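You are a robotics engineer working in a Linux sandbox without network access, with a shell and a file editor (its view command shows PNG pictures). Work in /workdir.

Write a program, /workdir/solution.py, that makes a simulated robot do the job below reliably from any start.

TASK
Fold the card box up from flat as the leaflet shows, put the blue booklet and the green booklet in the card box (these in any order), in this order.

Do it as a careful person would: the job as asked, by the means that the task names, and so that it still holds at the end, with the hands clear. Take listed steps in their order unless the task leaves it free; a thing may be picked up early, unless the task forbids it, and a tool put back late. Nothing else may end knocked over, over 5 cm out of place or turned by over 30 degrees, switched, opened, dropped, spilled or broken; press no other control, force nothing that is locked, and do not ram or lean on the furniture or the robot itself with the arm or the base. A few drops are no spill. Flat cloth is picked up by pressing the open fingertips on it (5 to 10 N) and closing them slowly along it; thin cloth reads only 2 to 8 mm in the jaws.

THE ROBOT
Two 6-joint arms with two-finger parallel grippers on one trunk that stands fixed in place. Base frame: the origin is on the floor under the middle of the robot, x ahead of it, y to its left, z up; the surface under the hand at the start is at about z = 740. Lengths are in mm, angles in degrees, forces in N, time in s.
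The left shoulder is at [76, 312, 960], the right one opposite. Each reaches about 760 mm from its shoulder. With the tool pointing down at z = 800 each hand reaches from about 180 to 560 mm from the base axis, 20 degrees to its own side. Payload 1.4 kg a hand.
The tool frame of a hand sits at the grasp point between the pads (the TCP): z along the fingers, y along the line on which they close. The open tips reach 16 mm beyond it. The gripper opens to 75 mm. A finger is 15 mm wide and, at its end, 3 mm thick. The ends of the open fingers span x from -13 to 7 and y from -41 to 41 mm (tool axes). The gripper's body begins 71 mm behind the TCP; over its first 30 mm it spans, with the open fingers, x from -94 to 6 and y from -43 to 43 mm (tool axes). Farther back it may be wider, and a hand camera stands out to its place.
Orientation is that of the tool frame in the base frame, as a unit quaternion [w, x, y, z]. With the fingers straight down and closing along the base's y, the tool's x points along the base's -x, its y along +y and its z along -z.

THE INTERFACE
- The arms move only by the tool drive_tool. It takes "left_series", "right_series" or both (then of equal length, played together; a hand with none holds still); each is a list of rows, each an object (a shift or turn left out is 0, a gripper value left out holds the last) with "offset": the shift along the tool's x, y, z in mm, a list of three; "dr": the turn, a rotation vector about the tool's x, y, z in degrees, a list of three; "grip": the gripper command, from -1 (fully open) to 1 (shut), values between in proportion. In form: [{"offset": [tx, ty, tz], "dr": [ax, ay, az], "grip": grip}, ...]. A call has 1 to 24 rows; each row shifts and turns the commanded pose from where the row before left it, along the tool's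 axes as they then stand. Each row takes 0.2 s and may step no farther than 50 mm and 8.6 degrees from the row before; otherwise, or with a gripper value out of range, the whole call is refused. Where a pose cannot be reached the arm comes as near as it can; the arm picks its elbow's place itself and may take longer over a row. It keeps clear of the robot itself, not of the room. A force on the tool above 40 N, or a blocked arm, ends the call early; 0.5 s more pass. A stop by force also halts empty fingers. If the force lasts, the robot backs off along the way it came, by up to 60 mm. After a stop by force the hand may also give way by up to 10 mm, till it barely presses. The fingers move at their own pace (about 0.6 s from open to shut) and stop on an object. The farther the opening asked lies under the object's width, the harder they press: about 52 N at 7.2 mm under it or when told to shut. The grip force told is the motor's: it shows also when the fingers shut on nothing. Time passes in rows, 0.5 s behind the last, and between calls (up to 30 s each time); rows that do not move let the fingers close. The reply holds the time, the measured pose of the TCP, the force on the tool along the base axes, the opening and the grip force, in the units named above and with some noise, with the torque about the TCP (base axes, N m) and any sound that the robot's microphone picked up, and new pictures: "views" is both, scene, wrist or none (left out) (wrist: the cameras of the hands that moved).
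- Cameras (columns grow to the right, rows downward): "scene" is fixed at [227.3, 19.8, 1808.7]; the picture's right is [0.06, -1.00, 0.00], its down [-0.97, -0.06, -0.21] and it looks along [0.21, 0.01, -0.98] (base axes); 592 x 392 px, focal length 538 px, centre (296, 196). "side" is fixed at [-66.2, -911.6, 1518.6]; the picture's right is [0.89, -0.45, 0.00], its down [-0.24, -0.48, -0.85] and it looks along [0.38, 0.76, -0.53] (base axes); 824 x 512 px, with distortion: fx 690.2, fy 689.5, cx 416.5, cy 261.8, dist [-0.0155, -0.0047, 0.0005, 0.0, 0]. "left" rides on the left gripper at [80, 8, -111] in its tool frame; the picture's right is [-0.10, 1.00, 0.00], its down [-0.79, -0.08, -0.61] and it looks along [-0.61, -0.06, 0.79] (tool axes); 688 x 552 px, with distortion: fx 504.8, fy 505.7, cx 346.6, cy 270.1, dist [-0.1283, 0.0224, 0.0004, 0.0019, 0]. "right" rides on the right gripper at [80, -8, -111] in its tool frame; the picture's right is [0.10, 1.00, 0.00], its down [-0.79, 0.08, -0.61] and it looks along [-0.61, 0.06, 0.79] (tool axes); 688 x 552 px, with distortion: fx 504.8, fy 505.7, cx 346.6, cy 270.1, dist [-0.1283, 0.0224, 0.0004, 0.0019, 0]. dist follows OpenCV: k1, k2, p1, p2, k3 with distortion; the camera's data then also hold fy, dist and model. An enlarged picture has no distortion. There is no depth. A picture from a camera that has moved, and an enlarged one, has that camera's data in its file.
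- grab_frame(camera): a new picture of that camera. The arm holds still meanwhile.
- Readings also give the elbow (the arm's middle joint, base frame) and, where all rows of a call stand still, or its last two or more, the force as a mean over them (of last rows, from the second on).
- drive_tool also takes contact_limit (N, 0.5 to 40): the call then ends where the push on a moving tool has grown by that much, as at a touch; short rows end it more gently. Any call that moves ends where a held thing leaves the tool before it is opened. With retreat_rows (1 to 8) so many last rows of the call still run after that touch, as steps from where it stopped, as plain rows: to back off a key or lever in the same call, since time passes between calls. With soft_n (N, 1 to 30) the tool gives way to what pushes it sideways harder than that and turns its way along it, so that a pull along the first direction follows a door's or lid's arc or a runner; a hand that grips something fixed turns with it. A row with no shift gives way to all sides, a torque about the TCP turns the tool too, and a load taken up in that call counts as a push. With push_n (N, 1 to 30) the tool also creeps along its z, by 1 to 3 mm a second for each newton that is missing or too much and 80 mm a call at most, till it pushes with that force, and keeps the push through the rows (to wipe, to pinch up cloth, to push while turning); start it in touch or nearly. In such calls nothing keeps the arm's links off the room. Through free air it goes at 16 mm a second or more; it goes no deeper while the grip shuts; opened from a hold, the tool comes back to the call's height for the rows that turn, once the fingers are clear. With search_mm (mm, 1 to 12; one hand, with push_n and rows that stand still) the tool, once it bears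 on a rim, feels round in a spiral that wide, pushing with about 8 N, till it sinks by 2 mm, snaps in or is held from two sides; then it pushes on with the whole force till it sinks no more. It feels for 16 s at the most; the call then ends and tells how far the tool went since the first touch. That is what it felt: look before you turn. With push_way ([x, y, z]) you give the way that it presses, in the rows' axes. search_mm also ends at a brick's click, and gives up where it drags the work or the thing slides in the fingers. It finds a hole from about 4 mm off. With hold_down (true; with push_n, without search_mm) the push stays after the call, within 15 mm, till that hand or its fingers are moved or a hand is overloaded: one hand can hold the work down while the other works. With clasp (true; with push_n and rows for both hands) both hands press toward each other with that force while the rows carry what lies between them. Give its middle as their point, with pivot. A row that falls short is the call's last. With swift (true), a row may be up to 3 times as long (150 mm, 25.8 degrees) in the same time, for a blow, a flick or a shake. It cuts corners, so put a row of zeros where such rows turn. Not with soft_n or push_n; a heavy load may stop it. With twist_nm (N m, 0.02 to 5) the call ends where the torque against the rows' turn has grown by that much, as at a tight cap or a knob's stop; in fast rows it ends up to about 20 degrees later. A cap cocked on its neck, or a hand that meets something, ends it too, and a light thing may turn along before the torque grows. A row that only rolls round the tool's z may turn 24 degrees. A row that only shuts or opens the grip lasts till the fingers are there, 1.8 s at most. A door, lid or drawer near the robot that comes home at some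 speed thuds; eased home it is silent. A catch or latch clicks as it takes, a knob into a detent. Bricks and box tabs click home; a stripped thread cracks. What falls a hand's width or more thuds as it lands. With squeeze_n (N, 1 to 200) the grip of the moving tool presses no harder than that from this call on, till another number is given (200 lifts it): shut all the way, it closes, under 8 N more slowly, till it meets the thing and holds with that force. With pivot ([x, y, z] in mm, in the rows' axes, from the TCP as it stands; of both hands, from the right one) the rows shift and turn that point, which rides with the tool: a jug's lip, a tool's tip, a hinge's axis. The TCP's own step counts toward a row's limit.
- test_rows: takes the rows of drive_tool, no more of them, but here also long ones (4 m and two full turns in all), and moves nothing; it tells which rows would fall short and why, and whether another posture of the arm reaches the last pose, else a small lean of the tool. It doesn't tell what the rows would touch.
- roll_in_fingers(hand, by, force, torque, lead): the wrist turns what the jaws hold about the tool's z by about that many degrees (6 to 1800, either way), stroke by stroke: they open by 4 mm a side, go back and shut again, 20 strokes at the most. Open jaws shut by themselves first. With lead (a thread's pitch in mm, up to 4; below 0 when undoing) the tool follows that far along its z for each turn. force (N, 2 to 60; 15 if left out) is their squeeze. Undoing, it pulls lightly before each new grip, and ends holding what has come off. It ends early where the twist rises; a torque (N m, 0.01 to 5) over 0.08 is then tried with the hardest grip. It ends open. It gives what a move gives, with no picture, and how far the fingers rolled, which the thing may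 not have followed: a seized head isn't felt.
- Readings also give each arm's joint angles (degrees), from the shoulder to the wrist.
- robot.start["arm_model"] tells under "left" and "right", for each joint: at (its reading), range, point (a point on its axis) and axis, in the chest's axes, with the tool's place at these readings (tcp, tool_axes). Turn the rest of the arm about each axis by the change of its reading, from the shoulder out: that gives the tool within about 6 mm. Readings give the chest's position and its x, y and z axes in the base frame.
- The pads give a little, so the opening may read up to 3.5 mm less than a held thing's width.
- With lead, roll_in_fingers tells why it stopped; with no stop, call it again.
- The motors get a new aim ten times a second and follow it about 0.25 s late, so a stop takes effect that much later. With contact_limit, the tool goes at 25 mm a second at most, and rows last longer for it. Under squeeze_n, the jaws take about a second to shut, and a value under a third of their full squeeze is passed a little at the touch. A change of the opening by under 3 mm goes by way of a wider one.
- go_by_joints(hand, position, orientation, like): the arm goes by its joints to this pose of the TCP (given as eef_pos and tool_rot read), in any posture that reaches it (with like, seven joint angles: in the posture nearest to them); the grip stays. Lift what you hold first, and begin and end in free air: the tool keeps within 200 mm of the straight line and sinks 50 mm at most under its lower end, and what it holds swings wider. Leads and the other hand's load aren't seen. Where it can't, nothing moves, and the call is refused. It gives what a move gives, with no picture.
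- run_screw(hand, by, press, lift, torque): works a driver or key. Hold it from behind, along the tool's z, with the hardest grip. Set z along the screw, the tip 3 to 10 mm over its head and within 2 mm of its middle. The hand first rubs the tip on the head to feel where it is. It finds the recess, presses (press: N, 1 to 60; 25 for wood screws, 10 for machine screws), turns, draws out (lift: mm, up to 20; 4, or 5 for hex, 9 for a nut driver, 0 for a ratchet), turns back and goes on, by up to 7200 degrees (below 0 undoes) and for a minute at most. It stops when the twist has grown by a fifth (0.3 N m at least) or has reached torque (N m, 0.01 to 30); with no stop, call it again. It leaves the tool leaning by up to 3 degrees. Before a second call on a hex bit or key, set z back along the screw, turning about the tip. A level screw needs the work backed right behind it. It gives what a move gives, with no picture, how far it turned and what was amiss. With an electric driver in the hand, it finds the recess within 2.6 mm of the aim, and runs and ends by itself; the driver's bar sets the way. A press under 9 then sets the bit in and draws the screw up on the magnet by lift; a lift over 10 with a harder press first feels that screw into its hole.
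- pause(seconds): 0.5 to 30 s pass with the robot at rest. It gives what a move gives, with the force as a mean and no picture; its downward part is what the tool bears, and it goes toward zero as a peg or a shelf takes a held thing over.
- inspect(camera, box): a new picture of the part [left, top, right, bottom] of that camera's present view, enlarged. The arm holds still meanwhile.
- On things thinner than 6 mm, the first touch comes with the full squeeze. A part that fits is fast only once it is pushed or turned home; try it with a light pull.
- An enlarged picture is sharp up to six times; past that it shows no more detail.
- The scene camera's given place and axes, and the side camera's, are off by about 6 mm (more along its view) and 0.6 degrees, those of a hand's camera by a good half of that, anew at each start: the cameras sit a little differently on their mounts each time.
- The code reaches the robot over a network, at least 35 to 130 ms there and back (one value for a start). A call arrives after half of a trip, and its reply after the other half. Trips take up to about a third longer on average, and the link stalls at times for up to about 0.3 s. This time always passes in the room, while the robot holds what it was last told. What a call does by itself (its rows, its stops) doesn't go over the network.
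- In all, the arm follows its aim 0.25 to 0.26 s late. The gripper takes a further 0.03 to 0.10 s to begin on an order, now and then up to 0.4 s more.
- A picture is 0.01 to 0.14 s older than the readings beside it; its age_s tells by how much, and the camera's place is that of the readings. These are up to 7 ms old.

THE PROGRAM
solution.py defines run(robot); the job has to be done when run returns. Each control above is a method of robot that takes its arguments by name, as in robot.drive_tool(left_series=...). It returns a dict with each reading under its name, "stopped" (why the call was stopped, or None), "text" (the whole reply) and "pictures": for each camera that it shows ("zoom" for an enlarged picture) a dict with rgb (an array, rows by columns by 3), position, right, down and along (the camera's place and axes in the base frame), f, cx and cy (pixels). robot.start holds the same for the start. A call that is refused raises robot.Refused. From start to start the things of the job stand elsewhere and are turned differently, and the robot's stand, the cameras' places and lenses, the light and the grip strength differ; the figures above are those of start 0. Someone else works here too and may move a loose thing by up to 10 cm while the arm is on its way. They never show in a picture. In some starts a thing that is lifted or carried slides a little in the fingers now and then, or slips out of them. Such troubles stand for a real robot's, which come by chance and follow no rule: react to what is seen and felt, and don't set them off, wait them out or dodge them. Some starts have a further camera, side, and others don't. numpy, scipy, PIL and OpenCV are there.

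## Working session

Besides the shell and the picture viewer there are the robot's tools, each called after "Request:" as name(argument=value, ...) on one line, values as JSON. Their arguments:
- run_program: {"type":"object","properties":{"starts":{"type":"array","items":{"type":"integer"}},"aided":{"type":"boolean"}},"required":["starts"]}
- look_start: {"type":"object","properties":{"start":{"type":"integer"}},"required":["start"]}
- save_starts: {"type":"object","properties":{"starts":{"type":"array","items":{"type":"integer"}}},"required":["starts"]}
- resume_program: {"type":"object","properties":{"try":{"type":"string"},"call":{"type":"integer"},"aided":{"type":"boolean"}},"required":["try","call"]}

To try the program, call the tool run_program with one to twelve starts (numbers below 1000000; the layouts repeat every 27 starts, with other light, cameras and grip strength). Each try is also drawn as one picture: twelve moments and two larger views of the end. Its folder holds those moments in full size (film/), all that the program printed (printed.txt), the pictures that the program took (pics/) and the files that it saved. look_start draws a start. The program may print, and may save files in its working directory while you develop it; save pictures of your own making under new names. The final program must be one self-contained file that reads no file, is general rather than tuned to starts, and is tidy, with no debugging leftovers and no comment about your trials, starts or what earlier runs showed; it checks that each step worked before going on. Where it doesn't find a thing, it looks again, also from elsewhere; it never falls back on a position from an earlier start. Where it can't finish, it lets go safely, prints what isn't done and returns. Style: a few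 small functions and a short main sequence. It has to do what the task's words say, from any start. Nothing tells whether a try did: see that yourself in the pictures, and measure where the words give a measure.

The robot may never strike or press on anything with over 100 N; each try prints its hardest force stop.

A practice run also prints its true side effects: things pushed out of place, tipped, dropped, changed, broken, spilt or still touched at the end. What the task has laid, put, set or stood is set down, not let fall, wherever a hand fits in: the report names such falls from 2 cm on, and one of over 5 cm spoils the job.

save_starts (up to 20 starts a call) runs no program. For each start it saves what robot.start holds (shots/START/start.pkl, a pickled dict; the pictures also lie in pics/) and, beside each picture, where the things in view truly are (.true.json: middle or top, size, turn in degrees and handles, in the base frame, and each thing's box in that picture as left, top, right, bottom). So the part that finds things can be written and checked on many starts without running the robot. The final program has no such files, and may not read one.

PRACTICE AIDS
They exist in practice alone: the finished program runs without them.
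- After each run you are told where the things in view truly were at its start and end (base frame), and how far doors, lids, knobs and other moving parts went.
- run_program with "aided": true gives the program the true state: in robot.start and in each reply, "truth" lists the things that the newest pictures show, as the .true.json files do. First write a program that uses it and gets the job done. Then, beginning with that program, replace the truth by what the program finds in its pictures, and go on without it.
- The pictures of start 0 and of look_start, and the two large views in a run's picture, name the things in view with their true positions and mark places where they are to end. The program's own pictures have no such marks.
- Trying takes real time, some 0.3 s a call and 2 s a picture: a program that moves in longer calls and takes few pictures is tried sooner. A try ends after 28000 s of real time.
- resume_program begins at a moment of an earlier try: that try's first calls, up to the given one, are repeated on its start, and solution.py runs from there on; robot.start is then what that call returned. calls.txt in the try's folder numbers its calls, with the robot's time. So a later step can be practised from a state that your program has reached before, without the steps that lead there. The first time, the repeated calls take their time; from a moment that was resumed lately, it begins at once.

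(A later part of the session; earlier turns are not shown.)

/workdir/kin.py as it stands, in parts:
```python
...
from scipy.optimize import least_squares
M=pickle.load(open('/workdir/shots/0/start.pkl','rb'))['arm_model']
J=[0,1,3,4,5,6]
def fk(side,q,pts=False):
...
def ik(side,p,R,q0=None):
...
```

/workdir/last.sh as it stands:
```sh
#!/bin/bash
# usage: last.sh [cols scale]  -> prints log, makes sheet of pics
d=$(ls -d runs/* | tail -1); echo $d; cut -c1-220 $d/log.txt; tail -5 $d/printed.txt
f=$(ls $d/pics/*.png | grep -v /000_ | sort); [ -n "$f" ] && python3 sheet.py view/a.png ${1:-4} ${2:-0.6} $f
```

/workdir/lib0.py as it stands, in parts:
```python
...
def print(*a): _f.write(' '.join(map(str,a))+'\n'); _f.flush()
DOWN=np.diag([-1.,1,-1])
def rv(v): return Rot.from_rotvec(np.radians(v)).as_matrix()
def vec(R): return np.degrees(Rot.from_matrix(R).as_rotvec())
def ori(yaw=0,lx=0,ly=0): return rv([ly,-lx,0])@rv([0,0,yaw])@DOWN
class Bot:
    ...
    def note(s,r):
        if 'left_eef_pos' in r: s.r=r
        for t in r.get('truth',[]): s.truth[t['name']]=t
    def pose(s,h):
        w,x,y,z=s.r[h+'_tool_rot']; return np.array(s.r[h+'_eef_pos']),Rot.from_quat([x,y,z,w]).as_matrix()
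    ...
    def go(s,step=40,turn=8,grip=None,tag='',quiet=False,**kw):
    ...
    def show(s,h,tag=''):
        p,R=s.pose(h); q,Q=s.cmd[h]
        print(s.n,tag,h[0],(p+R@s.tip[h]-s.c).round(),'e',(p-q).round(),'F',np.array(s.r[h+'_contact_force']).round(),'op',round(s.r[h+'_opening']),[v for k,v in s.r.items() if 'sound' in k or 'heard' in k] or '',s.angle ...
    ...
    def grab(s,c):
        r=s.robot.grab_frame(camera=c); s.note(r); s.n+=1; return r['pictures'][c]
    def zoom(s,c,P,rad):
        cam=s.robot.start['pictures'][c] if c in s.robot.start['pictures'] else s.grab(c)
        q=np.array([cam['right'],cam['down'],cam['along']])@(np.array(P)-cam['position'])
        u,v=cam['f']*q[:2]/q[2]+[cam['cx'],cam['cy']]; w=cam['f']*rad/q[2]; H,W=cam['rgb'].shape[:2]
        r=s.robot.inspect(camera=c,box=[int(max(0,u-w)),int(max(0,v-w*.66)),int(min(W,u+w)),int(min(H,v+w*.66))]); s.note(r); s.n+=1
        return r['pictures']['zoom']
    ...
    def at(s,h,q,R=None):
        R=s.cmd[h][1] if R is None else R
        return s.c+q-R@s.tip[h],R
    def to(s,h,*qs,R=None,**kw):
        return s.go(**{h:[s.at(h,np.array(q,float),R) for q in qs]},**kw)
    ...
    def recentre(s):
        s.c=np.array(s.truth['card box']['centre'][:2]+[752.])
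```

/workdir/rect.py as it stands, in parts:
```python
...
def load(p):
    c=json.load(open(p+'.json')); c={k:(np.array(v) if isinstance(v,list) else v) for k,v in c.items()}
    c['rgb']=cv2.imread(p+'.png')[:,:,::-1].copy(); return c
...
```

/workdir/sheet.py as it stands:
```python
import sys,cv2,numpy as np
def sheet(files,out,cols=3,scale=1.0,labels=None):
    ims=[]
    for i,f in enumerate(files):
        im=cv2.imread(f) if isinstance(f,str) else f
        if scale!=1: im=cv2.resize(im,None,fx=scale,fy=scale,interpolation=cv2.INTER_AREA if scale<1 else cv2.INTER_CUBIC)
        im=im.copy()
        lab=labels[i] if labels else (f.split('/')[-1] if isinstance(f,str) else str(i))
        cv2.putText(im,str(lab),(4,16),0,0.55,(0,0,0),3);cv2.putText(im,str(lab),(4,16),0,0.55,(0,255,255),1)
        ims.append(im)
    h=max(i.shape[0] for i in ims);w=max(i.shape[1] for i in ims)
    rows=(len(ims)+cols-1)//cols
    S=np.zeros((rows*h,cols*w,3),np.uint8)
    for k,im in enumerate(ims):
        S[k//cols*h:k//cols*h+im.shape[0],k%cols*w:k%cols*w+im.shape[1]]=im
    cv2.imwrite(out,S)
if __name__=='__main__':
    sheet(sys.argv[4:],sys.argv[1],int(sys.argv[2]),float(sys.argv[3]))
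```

Request:
run_program(starts=[2], aided=true)

```text
start 2: the program ran to its end; ended at 54 s after 37 calls; force stops 0; side effects: order box is still touched; picture: runs/008_start2/film.png
truly, at the start (base frame, mm): card box middle [416.0, 18.0, 753.0], turned -90.0 degrees; blue booklet middle [472.0, 320.0, 763.0], turned -59.0 degrees; card box inside top [420.0, 18.0, 755.0], turned -90.0 degrees; green booklet middle [397.0, -329.0, 762.0], turned 54.0 degrees; card box right front ear middle [332.0, -100.0, 753.0], turned to 0.0 degrees (shut 90.0, open 0.0); card box left front ear middle [331.0, 134.0, 753.0], turned to 0.0 degrees (shut 90.0, open 0.0); card box right outer wall middle [417.0, -100.0, 753.0], turned to 0.0 degrees (shut 90.0, open 0.0); card box right wall top middle [417.0, -127.0, 753.0], turned to 0.0 degrees (shut 90.0, open 0.0); card box front wall middle [330.0, 17.0, 753.0], turned to -0.0 degrees (shut 90.0, open 0.0); card box left outer wall middle [415.0, 135.0, 753.0], turned to 0.0 degrees (shut 90.0, open 0.0); card box left wall top middle [415.0, 163.0, 753.0], turned to 0.0 degrees (shut 90.0, open 0.0); card box right inner wall middle [417.0, -154.0, 753.0], turned to 0.0 degrees (shut 90.0, open 0.0); card box left inner wall middle [415.0, 189.0, 753.0], turned to 0.0 degrees (shut 90.0, open 0.0); blue work board middle [406.0, 18.0, 746.0], turned -90.0 degrees; card box right back ear middle [501.0, -99.0, 753.0], turned to 0.0 degrees (shut 90.0, open 0.0); card box left back ear middle [500.0, 135.0, 753.0], turned to 0.0 degrees (shut 90.0, open 0.0)
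truly, at the end (base frame, mm): card box middle [405.0, -15.0, 753.0], turned -90.0 degrees; blue booklet middle [472.0, 320.0, 763.0], turned -59.0 degrees; card box inside top [409.0, -15.0, 755.0], turned -90.0 degrees; green booklet middle [397.0, -329.0, 762.0], turned 54.0 degrees; blue work board middle [406.0, 18.0, 746.0], turned -90.0 degrees; card box back wall middle [491.0, -15.0, 754.0], turned to 0.1 degrees (shut 90.0, open 0.0); card box front wall middle [319.0, -16.0, 754.0], turned to 0.0 degrees (shut 90.0, open 0.0); card box right outer wall middle [405.0, -133.0, 754.0], turned to 0.0 degrees (shut 90.0, open 0.0); card box right back ear middle [489.0, -132.0, 754.0], turned to 0.0 degrees (shut 90.0, open 0.0); card box left outer wall middle [405.0, 102.0, 754.0], turned to 0.0 degrees (shut 90.0, open 0.0); card box right wall top middle [405.0, -160.0, 754.0], turned to -0.0 degrees (shut 90.0, open 0.0); card box right front ear middle [321.0, -132.0, 754.0], turned to 0.0 degrees (shut 90.0, open 0.0); card box left back ear middle [489.0, 102.0, 754.0], turned to 0.0 degrees (shut 90.0, open 0.0); card box left wall top middle [405.0, 129.0, 754.0], turned to -0.0 degrees (shut 90.0, open 0.0); card box right inner wall middle [405.0, -187.0, 754.0], turned to -0.0 degrees (shut 90.0, open 0.0); card box left front ear middle [320.0, 101.0, 754.0], turned to 0.0 degrees (shut 90.0, open 0.0)
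truly, parts that move: card box right front ear turns from 90 (shut) to 0 (open) degrees: 0 at the start, 0 to 0 on the way, 0 at the end; card box left front ear turns from 90 (shut) to 0 (open) degrees: 0 at the start, 0 to 0 on the way, 0 at the end; card box right outer wall turns from 90 (shut) to 0 (open) degrees: 0 at the start, 0 to 0 on the way, 0 at the end; card box right wall top turns from 90 (shut) to 0 (open) degrees: 0 at the start, 0 to 0 on the way, -0 at the end; card box front wall turns from 90 (shut) to 0 (open) degrees: -0 at the start, -0 to -0 on the way, 0 at the end; card box left outer wall turns from 90 (shut) to 0 (open) degrees: 0 at the start, 0 to 0 on the way, 0 at the end; card box left wall top turns from 90 (shut) to 0 (open) degrees: 0 at the start, 0 to 0 on the way, -0 at the end; card box right inner wall turns from 90 (shut) to 0 (open) degrees: 0 at the start, 0 to 0 on the way, -0 at the end
```

```bash
cd /workdir; ./last.sh 3 0.7
```

```text
runs/008_start2
--- (0, 0, 0) 1 8
3 touch l [0 1 22] e [0 1 0] F [1 -1 0] op 0   box 0 0 1 y0 t0
4 push l [1 0 16] e [1 0 -6] F [-2 0 1] op 0   box 0 0 1 y0 t0
5 push l [-22 -5 5] e [17 -4 -17] F [4 -2 2] op 0   box -7 -2 1 y0 t0
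6 push l [-18 -1 3] e [-17 -1 -19] F [-9 3 8] op 0   box -7 -2 1 y0 t0
7 up l [-5 3 16] e [-4 2 -46] F [0 -1 -1] op 0   box -6 -2 1 y0 t0
--- (-90, 0, -35) 1 8
9 touch l [5 -8 11] e [5 -7 -2] F [1 0 2] op 0   box 4 -5 1 y0 t0
10 push l [6 -9 9] e [6 -8 -3] F [-2 2 4] op 0   box 5 -6 1 y0 t0
11 push l [1 -17 10] e [39 -16 -3] F [3 2 4] op 0   box 3 -12 1 y0 t0
12 push l [8 -18 8] e [8 -17 -5] F [-4 3 8] op 0   box 6 -15 1 y0 t0
13 up l [-1 -6 17] e [0 -6 -36] F [1 0 -2] op 0   box 6 -15 1 y0 t0
--- (0, 0, -30) 1 8
15 touch l [7 -13 8] e [7 -12 -5] F [2 0 0] op 0   box 1 -2 1 y0 t0
16 push l [8 -13 6] e [7 -12 -7] F [-2 2 2] op 0   box 1 -2 1 y0 t0
17 push l [-2 -24 6] e [36 -22 -7] F [4 2 6] op 0   box -7 -12 1 y0 t0
18 push l [3 -25 4] e [3 -23 -9] F [-4 2 8] op 0   box -5 -14 1 y0 t0
19 up l [0 -11 10] e [0 -11 -42] F [4 -3 -2] op 0   box -4 -13 1 y0 t0
--- (0, 0, 0) -1 8
21 touch l [12 -13 9] e [11 -12 -3] F [1 0 0] op 75   box 1 3 1 y0 t0
22 push l [13 -14 7] e [12 -13 -5] F [2 -1 4] op 75   box 1 3 1 y0 t0
23 push l [8 -18 8] e [45 -16 -4] F [8 -2 6] op 75   box -2 2 1 y0 t0
24 push l [11 -14 5] e [10 -14 -7] F [-6 4 9] op 75   box -2 2 1 y0 t0
25 up l [6 -11 11] e [6 -11 -41] F [0 0 -2] op 75   box -2 2 1 y0 t0
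--- (0, 0, -10) 1 8
27 touch l [8 -18 7] e [8 -16 -5] F [1 -1 1] op 0   box 0 0 1 y0 t0
28 push l [11 -20 5] e [10 -18 -7] F [-2 2 3] op 0   box 0 0 1 y0 t0
29 push l [2 -28 6] e [40 -26 -7] F [5 1 6] op 0   box -5 -5 1 y0 t0
30 push l [6 -25 4] e [6 -23 -8] F [-7 5 10] op 0   box -5 -5 1 y0 t0
31 up l [2 -15 11] e [2 -14 -41] F [3 -2 -3] op 0   box -5 -5 1 y0 t0
--- (0, 0, 0) 1 18
33 touch l [12 -19 7] e [12 -18 -5] F [2 -1 0] op 0   box 0 0 1 y0 t0
34 push l [13 -21 5] e [13 -19 -7] F [-2 2 6] op 0   box 0 0 1 y0 t0
35 push l [10 -23 4] e [48 -21 -8] F [5 3 15] op 0   box 0 0 1 y0 t0
36 push l [13 -21 2] e [13 -20 -10] F [-5 8 16] op 0   box 0 0 1 y0 t0
37 up l [13 -21 5] e [13 -19 -47] F [3 -2 5] op 0   box 0 0 1 y0 t0
```

```bash
cd /workdir
cat > e5.py <<'E'
def run(robot):
    b=Bot(robot); c=b.c; log=[]
    b.go(left=(c+[0,230,120],ori(0,0,0)),right=([300,-350,950],DOWN),grip=1,quiet=True)
    for o in ((0,0,0),(-90,0,-30)):
        b.to('left',[-100,200,40],[-100,200,20],R=ori(*o),quiet=True)
        b.to('left',[-100,200,0],step=4)
        for d in ([0,0,-5],[0,0,-10],[0,0,-20],[0,0,-20],[0,0,-20],[8,0,-20],[-8,0,-20],[0,8,-20],[0,-8,-20],[0,0,-30],[0,0,-10],[0,0,0]):
            b.to('left',np.array([-100,200,0])+d,step=4,quiet=True); b.go(left=[b.cmd['left']]*3,tag=str(d)); log.append((b.r,b.cmd['left']))
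            print('      t',b.r['time_s'],b.r['left_mean force'],b.r['left_moment'],vec(b.pose('left')[1]@b.cmd['left'][1].T))
    pickle.dump(log,open('log.pkl','wb'))
E
cat lib0.py e5.py > solution.py
```

```text
(no output)
```

Request:
run_program(starts=[2], aided=true)

```text
start 2: the program ran to its end; ended at 64 s after 53 calls; force stops 0; side effects: blue board is still touched; picture: runs/009_start2/film.png
truly, at the start (base frame, mm): card box middle [416.0, 18.0, 753.0], turned -90.0 degrees; blue booklet middle [472.0, 320.0, 763.0], turned -59.0 degrees; card box inside top [420.0, 18.0, 755.0], turned -90.0 degrees; green booklet middle [397.0, -329.0, 762.0], turned 54.0 degrees; card box right front ear middle [332.0, -100.0, 753.0], turned to 0.0 degrees (shut 90.0, open 0.0); card box left front ear middle [331.0, 134.0, 753.0], turned to 0.0 degrees (shut 90.0, open 0.0); card box right outer wall middle [417.0, -100.0, 753.0], turned to 0.0 degrees (shut 90.0, open 0.0); card box right wall top middle [417.0, -127.0, 753.0], turned to 0.0 degrees (shut 90.0, open 0.0); card box front wall middle [330.0, 17.0, 753.0], turned to -0.0 degrees (shut 90.0, open 0.0); card box left outer wall middle [415.0, 135.0, 753.0], turned to 0.0 degrees (shut 90.0, open 0.0); card box left wall top middle [415.0, 163.0, 753.0], turned to 0.0 degrees (shut 90.0, open 0.0); card box right inner wall middle [417.0, -154.0, 753.0], turned to 0.0 degrees (shut 90.0, open 0.0); card box left inner wall middle [415.0, 189.0, 753.0], turned to 0.0 degrees (shut 90.0, open 0.0); blue work board middle [406.0, 18.0, 746.0], turned -90.0 degrees; card box right back ear middle [501.0, -99.0, 753.0], turned to 0.0 degrees (shut 90.0, open 0.0);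 card box left back ear middle [500.0, 135.0, 753.0], turned to 0.0 degrees (shut 90.0, open 0.0)
truly, at the end (base frame, mm): card box middle [416.0, 17.0, 753.0], turned -90.0 degrees; blue booklet middle [472.0, 320.0, 763.0], turned -59.0 degrees; card box inside top [420.0, 17.0, 755.0], turned -90.0 degrees; green booklet middle [397.0, -329.0, 762.0], turned 54.0 degrees; card box left front ear middle [331.0, 134.0, 753.0], turned to 0.0 degrees (shut 90.0, open 0.0); card box left inner wall middle [415.0, 189.0, 753.0], turned to -0.0 degrees (shut 90.0, open 0.0); card box left wall top middle [415.0, 162.0, 753.0], turned to 0.0 degrees (shut 90.0, open 0.0); card box left outer wall middle [416.0, 135.0, 753.0], turned to 0.0 degrees (shut 90.0, open 0.0); card box left back ear middle [500.0, 135.0, 753.0], turned to 0.0 degrees (shut 90.0, open 0.0); card box front wall middle [331.0, 17.0, 753.0], turned to -0.0 degrees (shut 90.0, open 0.0); blue work board middle [406.0, 17.0, 746.0], turned -90.0 degrees; card box back wall middle [502.0, 18.0, 753.0], turned to -0.0 degrees (shut 90.0, open 0.0); card box right inner wall middle [417.0, -154.0, 753.0], turned to -0.0 degrees (shut 90.0, open 0.0); card box right wall top middle [417.0, -127.0, 753.0], turned to 0.0 degrees (shut 90.0, open 0.0); card box right front ear middle [333.0, -100.0, 753.0], turned to 0.0 degrees (shut 90.0, open 0.0); card box right outer wall middle [417.0, -100.0, 753.0], turned to 0.0 degrees (shut 90.0, open 0.0)
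truly, parts that move: card box right front ear turns from 90 (shut) to 0 (open) degrees: 0 at the start, 0 to 0 on the way, 0 at the end; card box left front ear turns from 90 (shut) to 0 (open) degrees: 0 at the start, 0 to 0 on the way, 0 at the end; card box right outer wall turns from 90 (shut) to 0 (open) degrees: 0 at the start, 0 to 0 on the way, 0 at the end; card box right wall top turns from 90 (shut) to 0 (open) degrees: 0 at the start, 0 to 0 on the way, 0 at the end; card box front wall turns from 90 (shut) to 0 (open) degrees: -0 at the start, -0 to -0 on the way, -0 at the end; card box left outer wall turns from 90 (shut) to 0 (open) degrees: 0 at the start, 0 to 0 on the way, 0 at the end; card box left wall top turns from 90 (shut) to 0 (open) degrees: 0 at the start, 0 to 0 on the way, 0 at the end; card box right inner wall turns from 90 (shut) to 0 (open) degrees: 0 at the start, 0 to 0 on the way, -0 at the end
```

```bash
cd /workdir; cat > idk.py <<'E'
from kin import *
import sys,glob
np.set_printoptions(precision=2,suppress=True,linewidth=150)
def jac(side,q):
    p,R=fk(side,q); Jm=[]
    for k in range(6):
        d=np.array(q,float); d[k]+=np.degrees(1e-4); p2,R2=fk(side,d)
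        Jm.append(np.r_[(p2-p)/1e3,Rot.from_matrix(R2@R.T).as_rotvec()]/1e-4)
    return np.array(Jm).T
T=[];D=[]
for r,(pc,Rc) in pickle.load(open(sorted(glob.glob('runs/*/log.pkl'))[-1],'rb')):
    q=np.array(r['left_joint angles'])[J]; Jm=jac('left',q); w,x,y,z=r['left_tool_rot']; R=Rot.from_quat([x,y,z,w]).as_matrix()
    p0,R0=fk('left',q)
    qc,e=ik('left',pc+p0-r['left_eef_pos'],Rc@R.T@R0,q)
    tau=-Jm.T@np.r_[r['left_mean force'],r['left_moment']]
    print(np.array(r['left_eef_pos'])-pc,np.array(r['left_mean force']),qc-q,tau); T.append(tau);D.append(np.radians(qc-q))
T=np.array(T);D=np.array(D); print((T*D).sum(0)/(D*D).sum(0))
E
python3 idk.py
```

```text
[1.4 0.7 4.3] [-0.48  0.38  3.81] [ 0.13  0.82  0.14 -0.62 -0.09  0.24] [ 0.02  0.91  0.31 -0.23 -0.02  0.06]
[1.4 0.5 9. ] [-0.99  0.84  7.62] [ 0.08  1.63  0.33 -1.63 -0.09  0.31] [ 0.14  1.74  0.54 -0.53 -0.    0.04]
[ 1.6  0.7 18.6] [-1.67  1.08 14.93] [ 0.14  2.98  1.17 -4.29 -0.08  0.26] [ 0.18  3.52  1.24 -0.94 -0.01  0.01]
[ 1.6  0.7 18.6] [-1.74  1.02 15.26] [ 0.14  2.98  1.17 -4.29 -0.08  0.26] [ 0.12  3.59  1.25 -0.97  0.03  0.05]
[ 1.6  0.7 18.6] [-1.8   0.72 14.91] [ 0.14  2.98  1.17 -4.29 -0.08  0.26] [ 0.05  3.5   1.22 -0.95  0.07  0.02]
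[-5.7  0.8 18.6] [-1.76  0.54 14.48] [-0.14  2.79  0.93 -5.39 -0.02 -0.14] [ 0.02  3.36  1.08 -1.06  0.05  0.01]
[ 8.8  0.  18.6] [ 1.57  1.14 15.94] [ 0.38  2.89  1.77 -3.6  -0.05  0.61] [ 0.43  4.09  2.48 -0.43 -0.06  0.04]
[ 2.1 -5.1 18.5] [-1.36 -0.87 14.98] [-0.19  2.8   1.45 -4.19  1.17 -0.2 ] [-0.38  3.6   1.5  -0.83  0.31  0.  ]
[ 1.5  7.1 18.5] [-0.95  2.64 15.51] [ 0.83  2.8   1.3  -4.82 -0.87  1.06] [ 0.64  3.66  1.34 -1.   -0.23  0.09]
[ 1.9  0.8 28. ] [-1.56  0.87 22.6 ] [-0.03  4.34  1.93 -6.86 -0.43  0.2 ] [ 0.14  5.46  2.22 -1.3   0.04  0.01]
[1.6 0.7 9.1] [ 0.8  -0.12  7.48] [-0.03  1.11  1.11 -2.57 -0.38  0.19] [ 0.05  2.03  1.29 -0.13  0.   -0.02]
[ 0.7  0.6 -0.6] [ 1.39 -0.31 -0.09] [-0.07 -0.25  0.23 -0.07 -0.33  0.16] [ 0.    0.19  0.53  0.28 -0.05  0.02]
[2.4  0.5  7.64] [-0.68  1.03  8.87] [ 0.1   1.45  0.68 -1.89 -0.11 -0.13] [ 0.18  1.97  1.04 -0.14  0.19 -0.01]
[ 2.1  -0.1  12.34] [-2.49  2.2  14.35] [ 0.16  2.51  0.74 -2.9   0.19 -0.45] [ 0.34  2.92  1.04 -0.57  0.29 -0.11]
[ 2.3   0.1  21.54] [-5.37  5.17 25.2 ] [ 0.78  4.29  1.29 -5.52  1.1  -0.78] [ 0.9   4.97  1.35 -1.22  0.38 -0.23]
[ 2.3   0.1  21.54] [-5.54  5.23 25.18] [ 0.78  4.28  1.29 -5.51  1.1  -0.79] [ 0.92  5.01  1.35 -1.19  0.38 -0.22]
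[ 2.3   0.1  21.54] [-5.26  5.3  25.3 ] [ 0.78  4.28  1.29 -5.51  1.1  -0.79] [ 0.95  5.05  1.45 -1.16  0.36 -0.22]
[-4.8   0.1  21.54] [-4.75  4.73 25.28] [ 0.78  4.12  1.27 -6.93  1.36 -1.36] [ 0.89  5.11  1.52 -1.27  0.48 -0.31]
[10.   -0.3  21.74] [-3.37  7.47 26.79] [ 1.07  3.93  2.01 -4.74  1.38 -1.08] [ 1.68  5.65  2.42 -0.69  0.11 -0.17]
[ 2.3  -6.5  21.34] [-4.38  3.71 24.38] [ 0.38  3.88  1.25 -4.72  2.74 -1.76] [ 0.62  4.92  1.62 -1.04  0.68 -0.25]
[ 2.5   6.5  21.54] [-4.3   9.05 29.03] [ 1.43  4.35  1.59 -6.28 -0.12 -1.49] [ 1.96  5.98  2.16 -1.12 -0.15 -0.2 ]
[ 0.9   0.   28.44] [-6.31  7.92 36.13] [ 0.96  5.65  1.78 -7.84  1.41 -2.42] [ 1.54  7.32  2.33 -1.53  0.47 -0.32]
[ 2.6  -0.1  12.24] [-0.22  4.16 13.87] [ 0.97  1.99  1.15 -3.1   1.44 -1.37] [ 1.1   3.16  1.81 -0.14  0.04 -0.11]
[ 2.7  -0.6   3.04] [1.79 1.59 3.67] [ 0.33  0.14  0.75 -0.71  0.59 -1.  ] [ 0.62  1.17  1.26  0.38 -0.13 -0.  ]
[74.07 72.47 69.64 10.94 13.44  8.12]
```

```bash
cd /workdir
cat >> lib0.py <<'E'
    def atf(s,h,q,F=(0,0,0),R=None,M=(0,0,0)):
        if not hasattr(s,'arm'): s.arm={k:Arm(ARM[k]) for k in s.cmd}
        R=s.nom[h] if R is None else R; s.nom[h]=R
        p,R=s.at(h,np.array(q,float),R)
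        return s.arm[h].loaded(p,R,np.array(F,float),np.cross(R@s.tip[h]/1e3,F)+M)
    nom={}
    def tof(s,h,q,F=(0,0,0),R=None,M=(0,0,0),**kw):
        return s.go(**{h:s.atf(h,q,F,R,M)},**kw)
ARM=%s
class Arm:
    K=np.array([80,80,80,10,10,10.])
    def __init__(s,m):
        J=[0,1,3,4,5,6]; s.a=np.array(m['axis'])[J]; s.a/=np.linalg.norm(s.a,axis=1)[:,None]
        s.p=np.array(m['point'])[J]+[0,0,960]; s.at=np.array(m['at'])[J]; s.rg=np.array(m['range'])[J]
        s.tcp=np.array(m['tcp'])+[0,0,960]; s.R=Rot.from_matrix(np.array(m['tool_axes']).T).as_matrix(); s.q=np.array([30,50,90,40,90,0.])
    def fk(s,q):
        R=np.eye(3); t=np.zeros(3); A=[];P=[]
        for a,p,d in zip(s.a,s.p,q-s.at):
            A.append(R@a); P.append(R@p+t); r=rv(a*d); t=R@(p-r@p)+t; R=R@r
        p=R@s.tcp+t; A=np.array(A)
        return p,R@s.R,np.c_[np.cross(A,p-P)/1e3,A].T
    def ik(s,p,R):
        q=np.array([30,50,90,40,90,0.]); W=np.array([1,1,1,.2,.2,.2])
        for i in range(40):
            a,A,J=s.fk(q); e=np.r_[(p-a)/1e3,np.radians(vec(R@A.T))]*W; J=J*W[:,None]
            if np.linalg.norm(e)<1e-4: break
            d=np.degrees(np.linalg.solve(J.T@J+1e-4*np.eye(6),J.T@e)); q=np.clip(q+d/max(1,abs(d).max()/20),*s.rg.T)
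        return q,1e3*np.linalg.norm(e)
    def loaded(s,p,R,F,M):
        q,e=s.ik(p,R); a,A,J=s.fk(q); b,B,_=s.fk(q+np.degrees(J.T@np.r_[F,M]/s.K))
        return p+b-a,B@A.T@R
E
python3 - <<'E'
import pickle
m=pickle.load(open('shots/0/start.pkl','rb'))['arm_model']
s=open('lib0.py').read().replace('ARM=%s','ARM='+repr(m)); open('lib0.py','w').write(s)
E
cat > e6.py <<'E'
def run(robot):
    b=Bot(robot); c=b.c
    b.go(left=(c+[20,60,120],ori(-90,0,-30)),right=(c+[-80,-60,140],ori(90,15,25)),grip=1,quiet=True)
    b.tip['left']=np.array([5,0,16])
    b.tof('left',[0,30,20],R=ori(-90,0,-30),quiet=True); b.tof('left',[0,30,3],step=4); b.tof('left',[0,30,3],F=[-3,0,-20],step=4)
    for lx,N in ((10,5),(30,5),(0,7),(50,5),(-10,5)):
        print('----',lx,N); b.recentre()
        R=ori(90,lx,25); b.tip['right']=np.array([5,37.5*np.sign(R[0,1])*-1,16])
        if lx<5: b.tip['right']=np.array([5,0,16])
        b.tof('right',[-125,-40,60],R=R,grip=-1 if lx>=5 else 1,quiet=True); b.tof('right',[-120,-40,12],quiet=True)
        b.tof('right',[-120,-40,0],F=[0,0,-3],step=4,tag='down')
        b.tof('right',[-110,-40,0],F=[N,0,-2],tag='in',step=5)
        for z in (0,3,7,14):
            b.tof('right',[-110,-40,z],F=[N,0,1],tag='up %d'%z,step=3)
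        if b.truth['card box front wall']['now']>10: break
        b.tof('right',[-125,-40,60],quiet=True)
    b.grab('right'); b.grab('left')
    b.zoom('side',c,200)
    b.show('left')
E
cat lib0.py e6.py > solution.py
```

```text
(no output)
```

Request:
run_program(starts=[2], aided=true)

```text
start 2: the program ran to its end; ended at 75 s after 53 calls; force stops 0; side effects: order box is still touched; picture: runs/010_start2/film.png
truly, at the start (base frame, mm): card box middle [416.0, 18.0, 753.0], turned -90.0 degrees; blue booklet middle [472.0, 320.0, 763.0], turned -59.0 degrees; card box inside top [420.0, 18.0, 755.0], turned -90.0 degrees; green booklet middle [397.0, -329.0, 762.0], turned 54.0 degrees; card box right front ear middle [332.0, -100.0, 753.0], turned to 0.0 degrees (shut 90.0, open 0.0); card box left front ear middle [331.0, 134.0, 753.0], turned to 0.0 degrees (shut 90.0, open 0.0); card box right outer wall middle [417.0, -100.0, 753.0], turned to 0.0 degrees (shut 90.0, open 0.0); card box right wall top middle [417.0, -127.0, 753.0], turned to 0.0 degrees (shut 90.0, open 0.0); card box front wall middle [330.0, 17.0, 753.0], turned to -0.0 degrees (shut 90.0, open 0.0); card box left outer wall middle [415.0, 135.0, 753.0], turned to 0.0 degrees (shut 90.0, open 0.0); card box left wall top middle [415.0, 163.0, 753.0], turned to 0.0 degrees (shut 90.0, open 0.0); card box right inner wall middle [417.0, -154.0, 753.0], turned to 0.0 degrees (shut 90.0, open 0.0); card box left inner wall middle [415.0, 189.0, 753.0], turned to 0.0 degrees (shut 90.0, open 0.0); blue work board middle [406.0, 18.0, 746.0], turned -90.0 degrees; card box right back ear middle [501.0, -99.0, 753.0], turned to 0.0 degrees (shut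 90.0, open 0.0); card box left back ear middle [500.0, 135.0, 753.0], turned to 0.0 degrees (shut 90.0, open 0.0)
truly, at the end (base frame, mm): card box middle [416.0, 18.0, 753.0], turned -89.0 degrees; blue booklet middle [472.0, 320.0, 763.0], turned -59.0 degrees; card box inside top [420.0, 18.0, 755.0], turned -89.0 degrees; green booklet middle [397.0, -329.0, 762.0], turned 54.0 degrees; blue work board middle [406.0, 18.0, 746.0], turned -90.0 degrees; card box left outer wall middle [414.0, 135.0, 753.0], turned to 0.0 degrees (shut 90.0, open 0.0); card box front wall middle [330.0, 17.0, 754.0], turned to 0.2 degrees (shut 90.0, open 0.0); card box back wall middle [501.0, 19.0, 753.0], turned to 0.0 degrees (shut 90.0, open 0.0); card box left wall top middle [414.0, 163.0, 754.0], turned to -0.0 degrees (shut 90.0, open 0.0); card box right front ear middle [332.0, -100.0, 754.0], turned to 0.0 degrees (shut 90.0, open 0.0); card box left back ear middle [499.0, 136.0, 753.0], turned to 0.0 degrees (shut 90.0, open 0.0); card box left front ear middle [330.0, 134.0, 754.0], turned to 0.1 degrees (shut 90.0, open 0.0); card box left inner wall middle [414.0, 190.0, 754.0], turned to -0.0 degrees (shut 90.0, open 0.0); card box right outer wall middle [417.0, -100.0, 753.0], turned to 0.0 degrees (shut 90.0, open 0.0); card box right wall top middle [417.0, -127.0, 753.0], turned to -0.0 degrees (shut 90.0, open 0.0); card box right back ear middle [501.0, -98.0, 753.0], turned to 0.0 degrees (shut 90.0, open 0.0)
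truly, parts that move: card box right front ear turns from 90 (shut) to 0 (open) degrees: 0 at the start, 0 to 0 on the way, 0 at the end; card box left front ear turns from 90 (shut) to 0 (open) degrees: 0 at the start, 0 to 0.1 on the way, 0.1 at the end; card box right outer wall turns from 90 (shut) to 0 (open) degrees: 0 at the start, 0 to 0 on the way, 0 at the end; card box right wall top turns from 90 (shut) to 0 (open) degrees: 0 at the start, 0 to 0 on the way, -0 at the end; card box front wall turns from 90 (shut) to 0 (open) degrees: -0 at the start, -0 to 8.8 on the way, 0.2 at the end; card box left outer wall turns from 90 (shut) to 0 (open) degrees: 0 at the start, 0 to 0 on the way, 0 at the end; card box left wall top turns from 90 (shut) to 0 (open) degrees: 0 at the start, 0 to 0 on the way, -0 at the end; card box right inner wall turns from 90 (shut) to 0 (open) degrees: 0 at the start, 0 to 0 on the way, -0 at the end
```

```bash
cd /workdir; ./last.sh 3 0.7
```

```text
runs/010_start2
3  l [1 30 6] e [1 0 3] F [0 1 1] op 0   box 0 0 1 y0 t0
5  l [-6 34 0] e [72 -47 53] F [4 -1 20] op 0   box 0 0 1 y0 t0
---- 10 5
8 down r [-123 -45 0] e [3 3 7] F [-1 -1 5] op 75   box 0 0 1 y0 t0
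9 in r [-111 -46 0] e [-33 -8 -11] F [-10 -4 4] op 74   box 0 0 1 y0 t0
10 up 0 r [-109 -46 1] e [-37 -14 -19] F [-10 -6 -2] op 74   box 0 0 1 y0 t0
11 up 3 r [-109 -46 1] e [-37 -15 -21] F [-8 -2 -1] op 74   box 0 0 1 y0 t0
12 up 7 r [-109 -47 2] e [-37 -15 -25] F [-5 0 -3] op 74   box 0 0 1 y0 t0
13 up 14 r [-110 -48 5] e [-37 -16 -29] F [-5 1 -6] op 74   box 0 0 1 y0 t0
---- 30 5
17 down r [-126 -46 -1] e [3 4 9] F [-2 -2 7] op 75   box 0 0 1 y0 t0
18 in r [-86 -40 10] e [0 0 0] F [-1 0 1] op 75   box 0 0 1 y0 t0
19 up 0 r [-79 -33 19] e [-1 -2 -3] F [0 0 -1] op 75   box 0 0 1 y0 t0
20 up 3 r [-78 -33 22] e [-1 -2 -2] F [1 1 -4] op 75   box 0 0 1 y0 t0
21 up 7 r [-79 -31 26] e [-2 -1 -3] F [0 -2 -2] op 75   box 0 0 1 y0 t0
22 up 14 r [-79 -32 33] e [-2 -1 -3] F [0 0 0] op 75   box 0 0 1 y0 t0
---- 0 7
26 down r [-125 -46 0] e [1 2 6] F [-1 -1 5] op 0   box -1 0 1 y0 t0
27 in r [-110 -43 0] e [-47 -11 -13] F [-9 -3 4] op 0   box -1 0 1 y0 t0
28 up 0 r [-109 -43 1] e [-52 -17 -21] F [-6 0 1] op 0   box 0 0 1 y0 t0
29 up 3 r [-110 -43 1] e [-52 -17 -24] F [-7 -1 -1] op 0   box 0 0 1 y0 t0
30 up 7 r [-109 -42 4] e [-52 -17 -25] F [-5 0 -2] op 0  fw=3 box 0 0 1 y0 t0
31 up 14 r [-109 -42 8] e [-51 -17 -27] F [-6 -1 -4] op 0  fw=8 box 0 0 1 y1 t0
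---- 50 5
35 down r [-123 -42 -2] e [4 6 10] F [0 0 4] op 74   box 0 0 1 y1 t0
36 in r [-107 -48 -1] e [-8 -2 -7] F [-4 -2 3] op 75   box 0 0 1 y1 t0
37 up 0 r [-93 -38 14] e [-3 -1 -6] F [-1 0 -1] op 74   box 0 0 1 y1 t0
38 up 3 r [-91 -37 19] e [-1 0 -3] F [-1 0 2] op 74   box 0 0 1 y1 t0
39 up 7 r [-90 -36 24] e [0 1 -2] F [0 1 -1] op 74   box 0 0 1 y1 t0
40 up 14 r [-91 -36 31] e [-1 1 -2] F [2 0 -3] op 74   box 0 0 1 y1 t0
---- -10 5
44 down r [-122 -44 1] e [1 2 7] F [-1 0 5] op 0   box -1 0 1 y1 t0
45 in r [-111 -43 1] e [-37 -9 -2] F [-5 0 4] op 0   box -1 0 1 y1 t0
46 up 0 r [-111 -43 1] e [-40 -14 -9] F [-6 -1 0] op 0   box -1 0 1 y1 t0
47 up 3 r [-111 -43 2] e [-40 -14 -12] F [-4 0 0] op 0   box -1 0 1 y1 t0
48 up 7 r [-111 -43 3] e [-39 -14 -14] F [-4 0 -1] op 0  fw=1 box 0 0 1 y1 t0
49 up 14 r [-110 -42 8] e [-38 -13 -16] F [-9 -2 -1] op 0  fw=7 box 0 0 1 y1 t0
53  l [-7 34 0] e [72 -47 53] F [3 0 18] op 0   box 0 0 1 y1 t0
```

```bash
cd /workdir
cat > e7.py <<'E'
def run(robot):
    b=Bot(robot); c=b.c
    b.go(left=(c+[20,60,120],ori(-90,0,-20)),right=(c+[-80,-60,140],ori(90,15,25)),grip=1,quiet=True)
    b.tip['left']=np.array([5,0,16]); b.tip['right']=np.array([5,0,16])
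    b.tof('left',[10,60,20],R=ori(-90,0,-20),quiet=True); b.tof('left',[10,60,3],step=4); b.tof('left',[10,60,3],F=[-2,0,-16],step=4)
    Y=-45; N=5
    b.tof('right',[-125,Y,60],R=ori(90,0,25),quiet=True); b.tof('right',[-120,Y,12],quiet=True)
    b.tof('right',[-120,Y,0],F=[0,0,-3],step=4,tag='down')
    b.tof('right',[-112,Y,0],F=[N,0,-2],tag='in',step=5)
    def pol(a,r): a=np.radians(a); return np.array([-61.5-r*np.cos(a),Y,r*np.sin(a)])
    for a in (0,8,16,24,32,40):
        s,k=np.sin(np.radians(a)),np.cos(np.radians(a))
        b.tof('right',pol(a,50),F=[N*k+2*s,0,-N*s+2*k],tag='up %d'%a,step=3)
    b.tof('right',pol(42,38),F=[1,0,0],R=ori(90,20,25),tag='under',step=3)
    b.grab('right')
    def ang(): return b.truth['card box front wall']['now']
    for A in (60,90,105,120,135,150):
        b.go(right=[b.atf('right',pol(a,38)+[-3,0,0],R=ori(90,20+max(0,a-90)*.3,25)) for a in range(int(ang())//10*10,A,10)]+[b.atf('right',pol(A,38)+[-3,0,0],F=[1,0,0])],tag='fold %d'%A,step=6)
        b.go(right=[b.cmd['right']]*3,tag='still'); print(b.r['right_mean force'])
        if A in(90,150): b.grab('right')
        b.go(right=[b.atf('right',pol(a,38)+[-3,0,0],R=ori(90,20+max(0,a-90)*.3,25)) for a in range(A,max(A-80,10),-10)],tag='back',step=10)
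    b.note(robot.pause(seconds=10)); b.show('right')
    b.grab('right'); b.grab('left')
    b.zoom('side',c,200)
    b.show('left')
E
cat lib0.py e7.py > solution.py
```

```text
(no output)
```

Request:
run_program(starts=[2], aided=true)

```text
start 2: the program ran to its end; ended at 92 s after 43 calls; force stops 0; side effects: order box is still touched; picture: runs/011_start2/film.png
truly, at the start (base frame, mm): card box middle [416.0, 18.0, 753.0], turned -90.0 degrees; blue booklet middle [472.0, 320.0, 763.0], turned -59.0 degrees; card box inside top [420.0, 18.0, 755.0], turned -90.0 degrees; green booklet middle [397.0, -329.0, 762.0], turned 54.0 degrees; card box right front ear middle [332.0, -100.0, 753.0], turned to 0.0 degrees (shut 90.0, open 0.0); card box left front ear middle [331.0, 134.0, 753.0], turned to 0.0 degrees (shut 90.0, open 0.0); card box right outer wall middle [417.0, -100.0, 753.0], turned to 0.0 degrees (shut 90.0, open 0.0); card box right wall top middle [417.0, -127.0, 753.0], turned to 0.0 degrees (shut 90.0, open 0.0); card box front wall middle [330.0, 17.0, 753.0], turned to -0.0 degrees (shut 90.0, open 0.0); card box left outer wall middle [415.0, 135.0, 753.0], turned to 0.0 degrees (shut 90.0, open 0.0); card box left wall top middle [415.0, 163.0, 753.0], turned to 0.0 degrees (shut 90.0, open 0.0); card box right inner wall middle [417.0, -154.0, 753.0], turned to 0.0 degrees (shut 90.0, open 0.0); card box left inner wall middle [415.0, 189.0, 753.0], turned to 0.0 degrees (shut 90.0, open 0.0); blue work board middle [406.0, 18.0, 746.0], turned -90.0 degrees; card box right back ear middle [501.0, -99.0, 753.0], turned to 0.0 degrees (shut 90.0, open 0.0); card box left back ear middle [500.0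, 135.0, 753.0], turned to 0.0 degrees (shut 90.0, open 0.0)
truly, at the end (base frame, mm): card box middle [417.0, 17.0, 753.0], turned -88.0 degrees; blue booklet middle [472.0, 320.0, 763.0], turned -59.0 degrees; card box inside top [421.0, 18.0, 755.0], turned -88.0 degrees; green booklet middle [397.0, -329.0, 762.0], turned 54.0 degrees; card box left outer wall middle [414.0, 135.0, 753.0], turned to 0.0 degrees (shut 90.0, open 0.0); card box front wall middle [332.0, 15.0, 754.0], turned to 0.8 degrees (shut 90.0, open 0.0); blue work board middle [406.0, 18.0, 746.0], turned -90.0 degrees; card box left wall top middle [413.0, 162.0, 754.0], turned to -0.0 degrees (shut 90.0, open 0.0); card box left back ear middle [498.0, 137.0, 753.0], turned to 0.0 degrees (shut 90.0, open 0.0); card box right front ear middle [336.0, -102.0, 754.0], turned to 0.0 degrees (shut 90.0, open 0.0); card box back wall middle [503.0, 20.0, 753.0], turned to 0.0 degrees (shut 90.0, open 0.0); card box left inner wall middle [412.0, 189.0, 754.0], turned to -0.0 degrees (shut 90.0, open 0.0); card box left front ear middle [329.0, 132.0, 754.0], turned to 0.0 degrees (shut 90.0, open 0.0); card box right outer wall middle [421.0, -100.0, 753.0], turned to 0.0 degrees (shut 90.0, open 0.0); card box right wall top middle [422.0, -127.0, 754.0], turned to -0.0 degrees (shut 90.0, open 0.0); card box right inner wall middle [422.0, -154.0, 754.0], turned to -0.0 degrees (shut 90.0, open 0.0)
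truly, parts that move: card box right front ear turns from 90 (shut) to 0 (open) degrees: 0 at the start, 0 to 0 on the way, 0 at the end; card box left front ear turns from 90 (shut) to 0 (open) degrees: 0 at the start, 0 to 0 on the way, 0 at the end; card box right outer wall turns from 90 (shut) to 0 (open) degrees: 0 at the start, 0 to 0 on the way, 0 at the end; card box right wall top turns from 90 (shut) to 0 (open) degrees: 0 at the start, 0 to 0 on the way, -0 at the end; card box front wall turns from 90 (shut) to 0 (open) degrees: -0 at the start, -0 to 3.4 on the way, 0.8 at the end; card box left outer wall turns from 90 (shut) to 0 (open) degrees: 0 at the start, 0 to 0 on the way, 0 at the end; card box left wall top turns from 90 (shut) to 0 (open) degrees: 0 at the start, 0 to 0 on the way, -0 at the end; card box right inner wall turns from 90 (shut) to 0 (open) degrees: 0 at the start, 0 to 0 on the way, -0 at the end
```

```bash
cd /workdir; ./last.sh 3 0.7
```

```text
runs/011_start2
3  l [12 61 6] e [2 1 3] F [1 1 0] op 0   box 0 0 1 y0 t0
4  l [8 62 2] e [51 -26 41] F [0 0 15] op 0   box 0 0 1 y0 t0
7 down r [-124 -50 -1] e [2 2 6] F [-1 -1 5] op 0   box 0 0 1 y0 t0
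8 in r [-110 -48 0] e [-31 -8 -7] F [-6 -2 2] op 0   box 0 0 1 y0 t0
9 up 0 r [-110 -48 0] e [-39 -17 -18] F [-4 -1 2] op 0   box 1 0 1 y1 t0
10 up 8 r [-109 -48 4] e [-38 -16 -20] F [-5 -1 -2] op 0  fw=3 box 1 0 1 y1 t0
11 up 16 r [-74 -34 28] e [-6 -1 -1] F [-1 1 0] op 0  fw=1 box 2 -1 1 y2 t0
12 up 24 r [-69 -35 31] e [-3 0 -2] F [-1 1 0] op 0  fw=1 box 2 -1 1 y2 t0
13 up 32 r [-66 -37 36] e [-1 1 -1] F [0 0 0] op 0  fw=1 box 2 -1 1 y2 t0
14 up 40 r [-66 -41 38] e [-2 -1 -3] F [-3 -3 0] op 0  fw=1 box 2 -1 1 y2 t0
15 under r [-84 -45 28] e [-1 -1 -1] F [1 2 0] op 0  fw=1 box 2 -1 1 y2 t0
17 fold 60 r [-78 -43 35] e [-1 0 -1] F [2 1 -1] op 0  fw=0 box 2 -1 1 y2 t0
18 still r [-78 -44 35] e [0 0 -2] F [0 0 0] op 0  fw=0 box 2 -1 1 y2 t0
[0.22, 0.1, -0.57]
19 back r [-99 -45 15] e [1 0 2] F [0 0 1] op 0  fw=0 box 2 -1 1 y2 t0
20 fold 90 r [-59 -44 43] e [-1 0 2] F [-2 1 0] op 0  fw=0 box 2 -1 1 y2 t0
21 still r [-59 -44 43] e [-1 0 2] F [0 0 0] op 0  fw=0 box 2 -1 1 y2 t0
[-0.24, -0.02, 0.36]
23 back r [-100 -46 15] e [0 -1 2] F [0 0 0] op 0  fw=0 box 2 -1 1 y2 t0
24 fold 105 r [-49 -44 42] e [-1 -1 1] F [-1 0 -1] op 0  fw=0 box 2 -1 1 y2 t0
25 still r [-49 -44 42] e [-1 -1 1] F [-2 0 0] op 0  fw=0 box 2 -1 1 y2 t0
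[-0.5, -0.42, 0.37]
26 back r [-95 -45 24] e [1 0 2] F [0 -1 2] op 0  fw=0 box 2 -1 1 y2 t0
28 fold 120 r [-40 -44 38] e [-1 0 1] F [-1 1 1] op 0  fw=0 box 2 -1 1 y2 t0
29 still r [-40 -44 38] e [-1 0 1] F [0 0 0] op 0  fw=0 box 2 -1 1 y2 t0
[-0.51, -0.29, 0.51]
30 back r [-88 -45 30] e [1 0 1] F [1 0 0] op 0  fw=0 box 2 -1 1 y2 t0
32 fold 135 r [-33 -44 32] e [-1 0 1] F [0 0 1] op 0  fw=0 box 1 -1 1 y2 t0
33 still r [-33 -44 32] e [-1 0 1] F [-2 0 1] op 0  fw=0 box 1 -1 1 y2 t0
[-0.93, -0.43, 0.14]
34 back r [-80 -47 32] e [1 -2 -2] F [-1 -2 2] op 0  fw=0 box 1 -1 1 y2 t0
36 fold 150 r [-28 -45 23] e [-1 -1 0] F [-1 -1 0] op 0  fw=0 box 1 -1 1 y2 t0
37 still r [-28 -45 24] e [-1 -1 0] F [0 0 0] op 0  fw=0 box 1 -1 1 y2 t0
[-0.61, -0.42, 0.71]
39 back r [-70 -46 37] e [2 -1 -1] F [0 0 -2] op 0  fw=0 box 1 -1 1 y2 t0
39  r [-70 -46 37] e [1 -1 -1] F [1 0 0] op 0  fw=0 box 1 -1 1 y2 t0
42  l [7 62 2] e [50 -26 41] F [0 0 16] op 0  fw=0 box 1 -1 1 y2 t0
```

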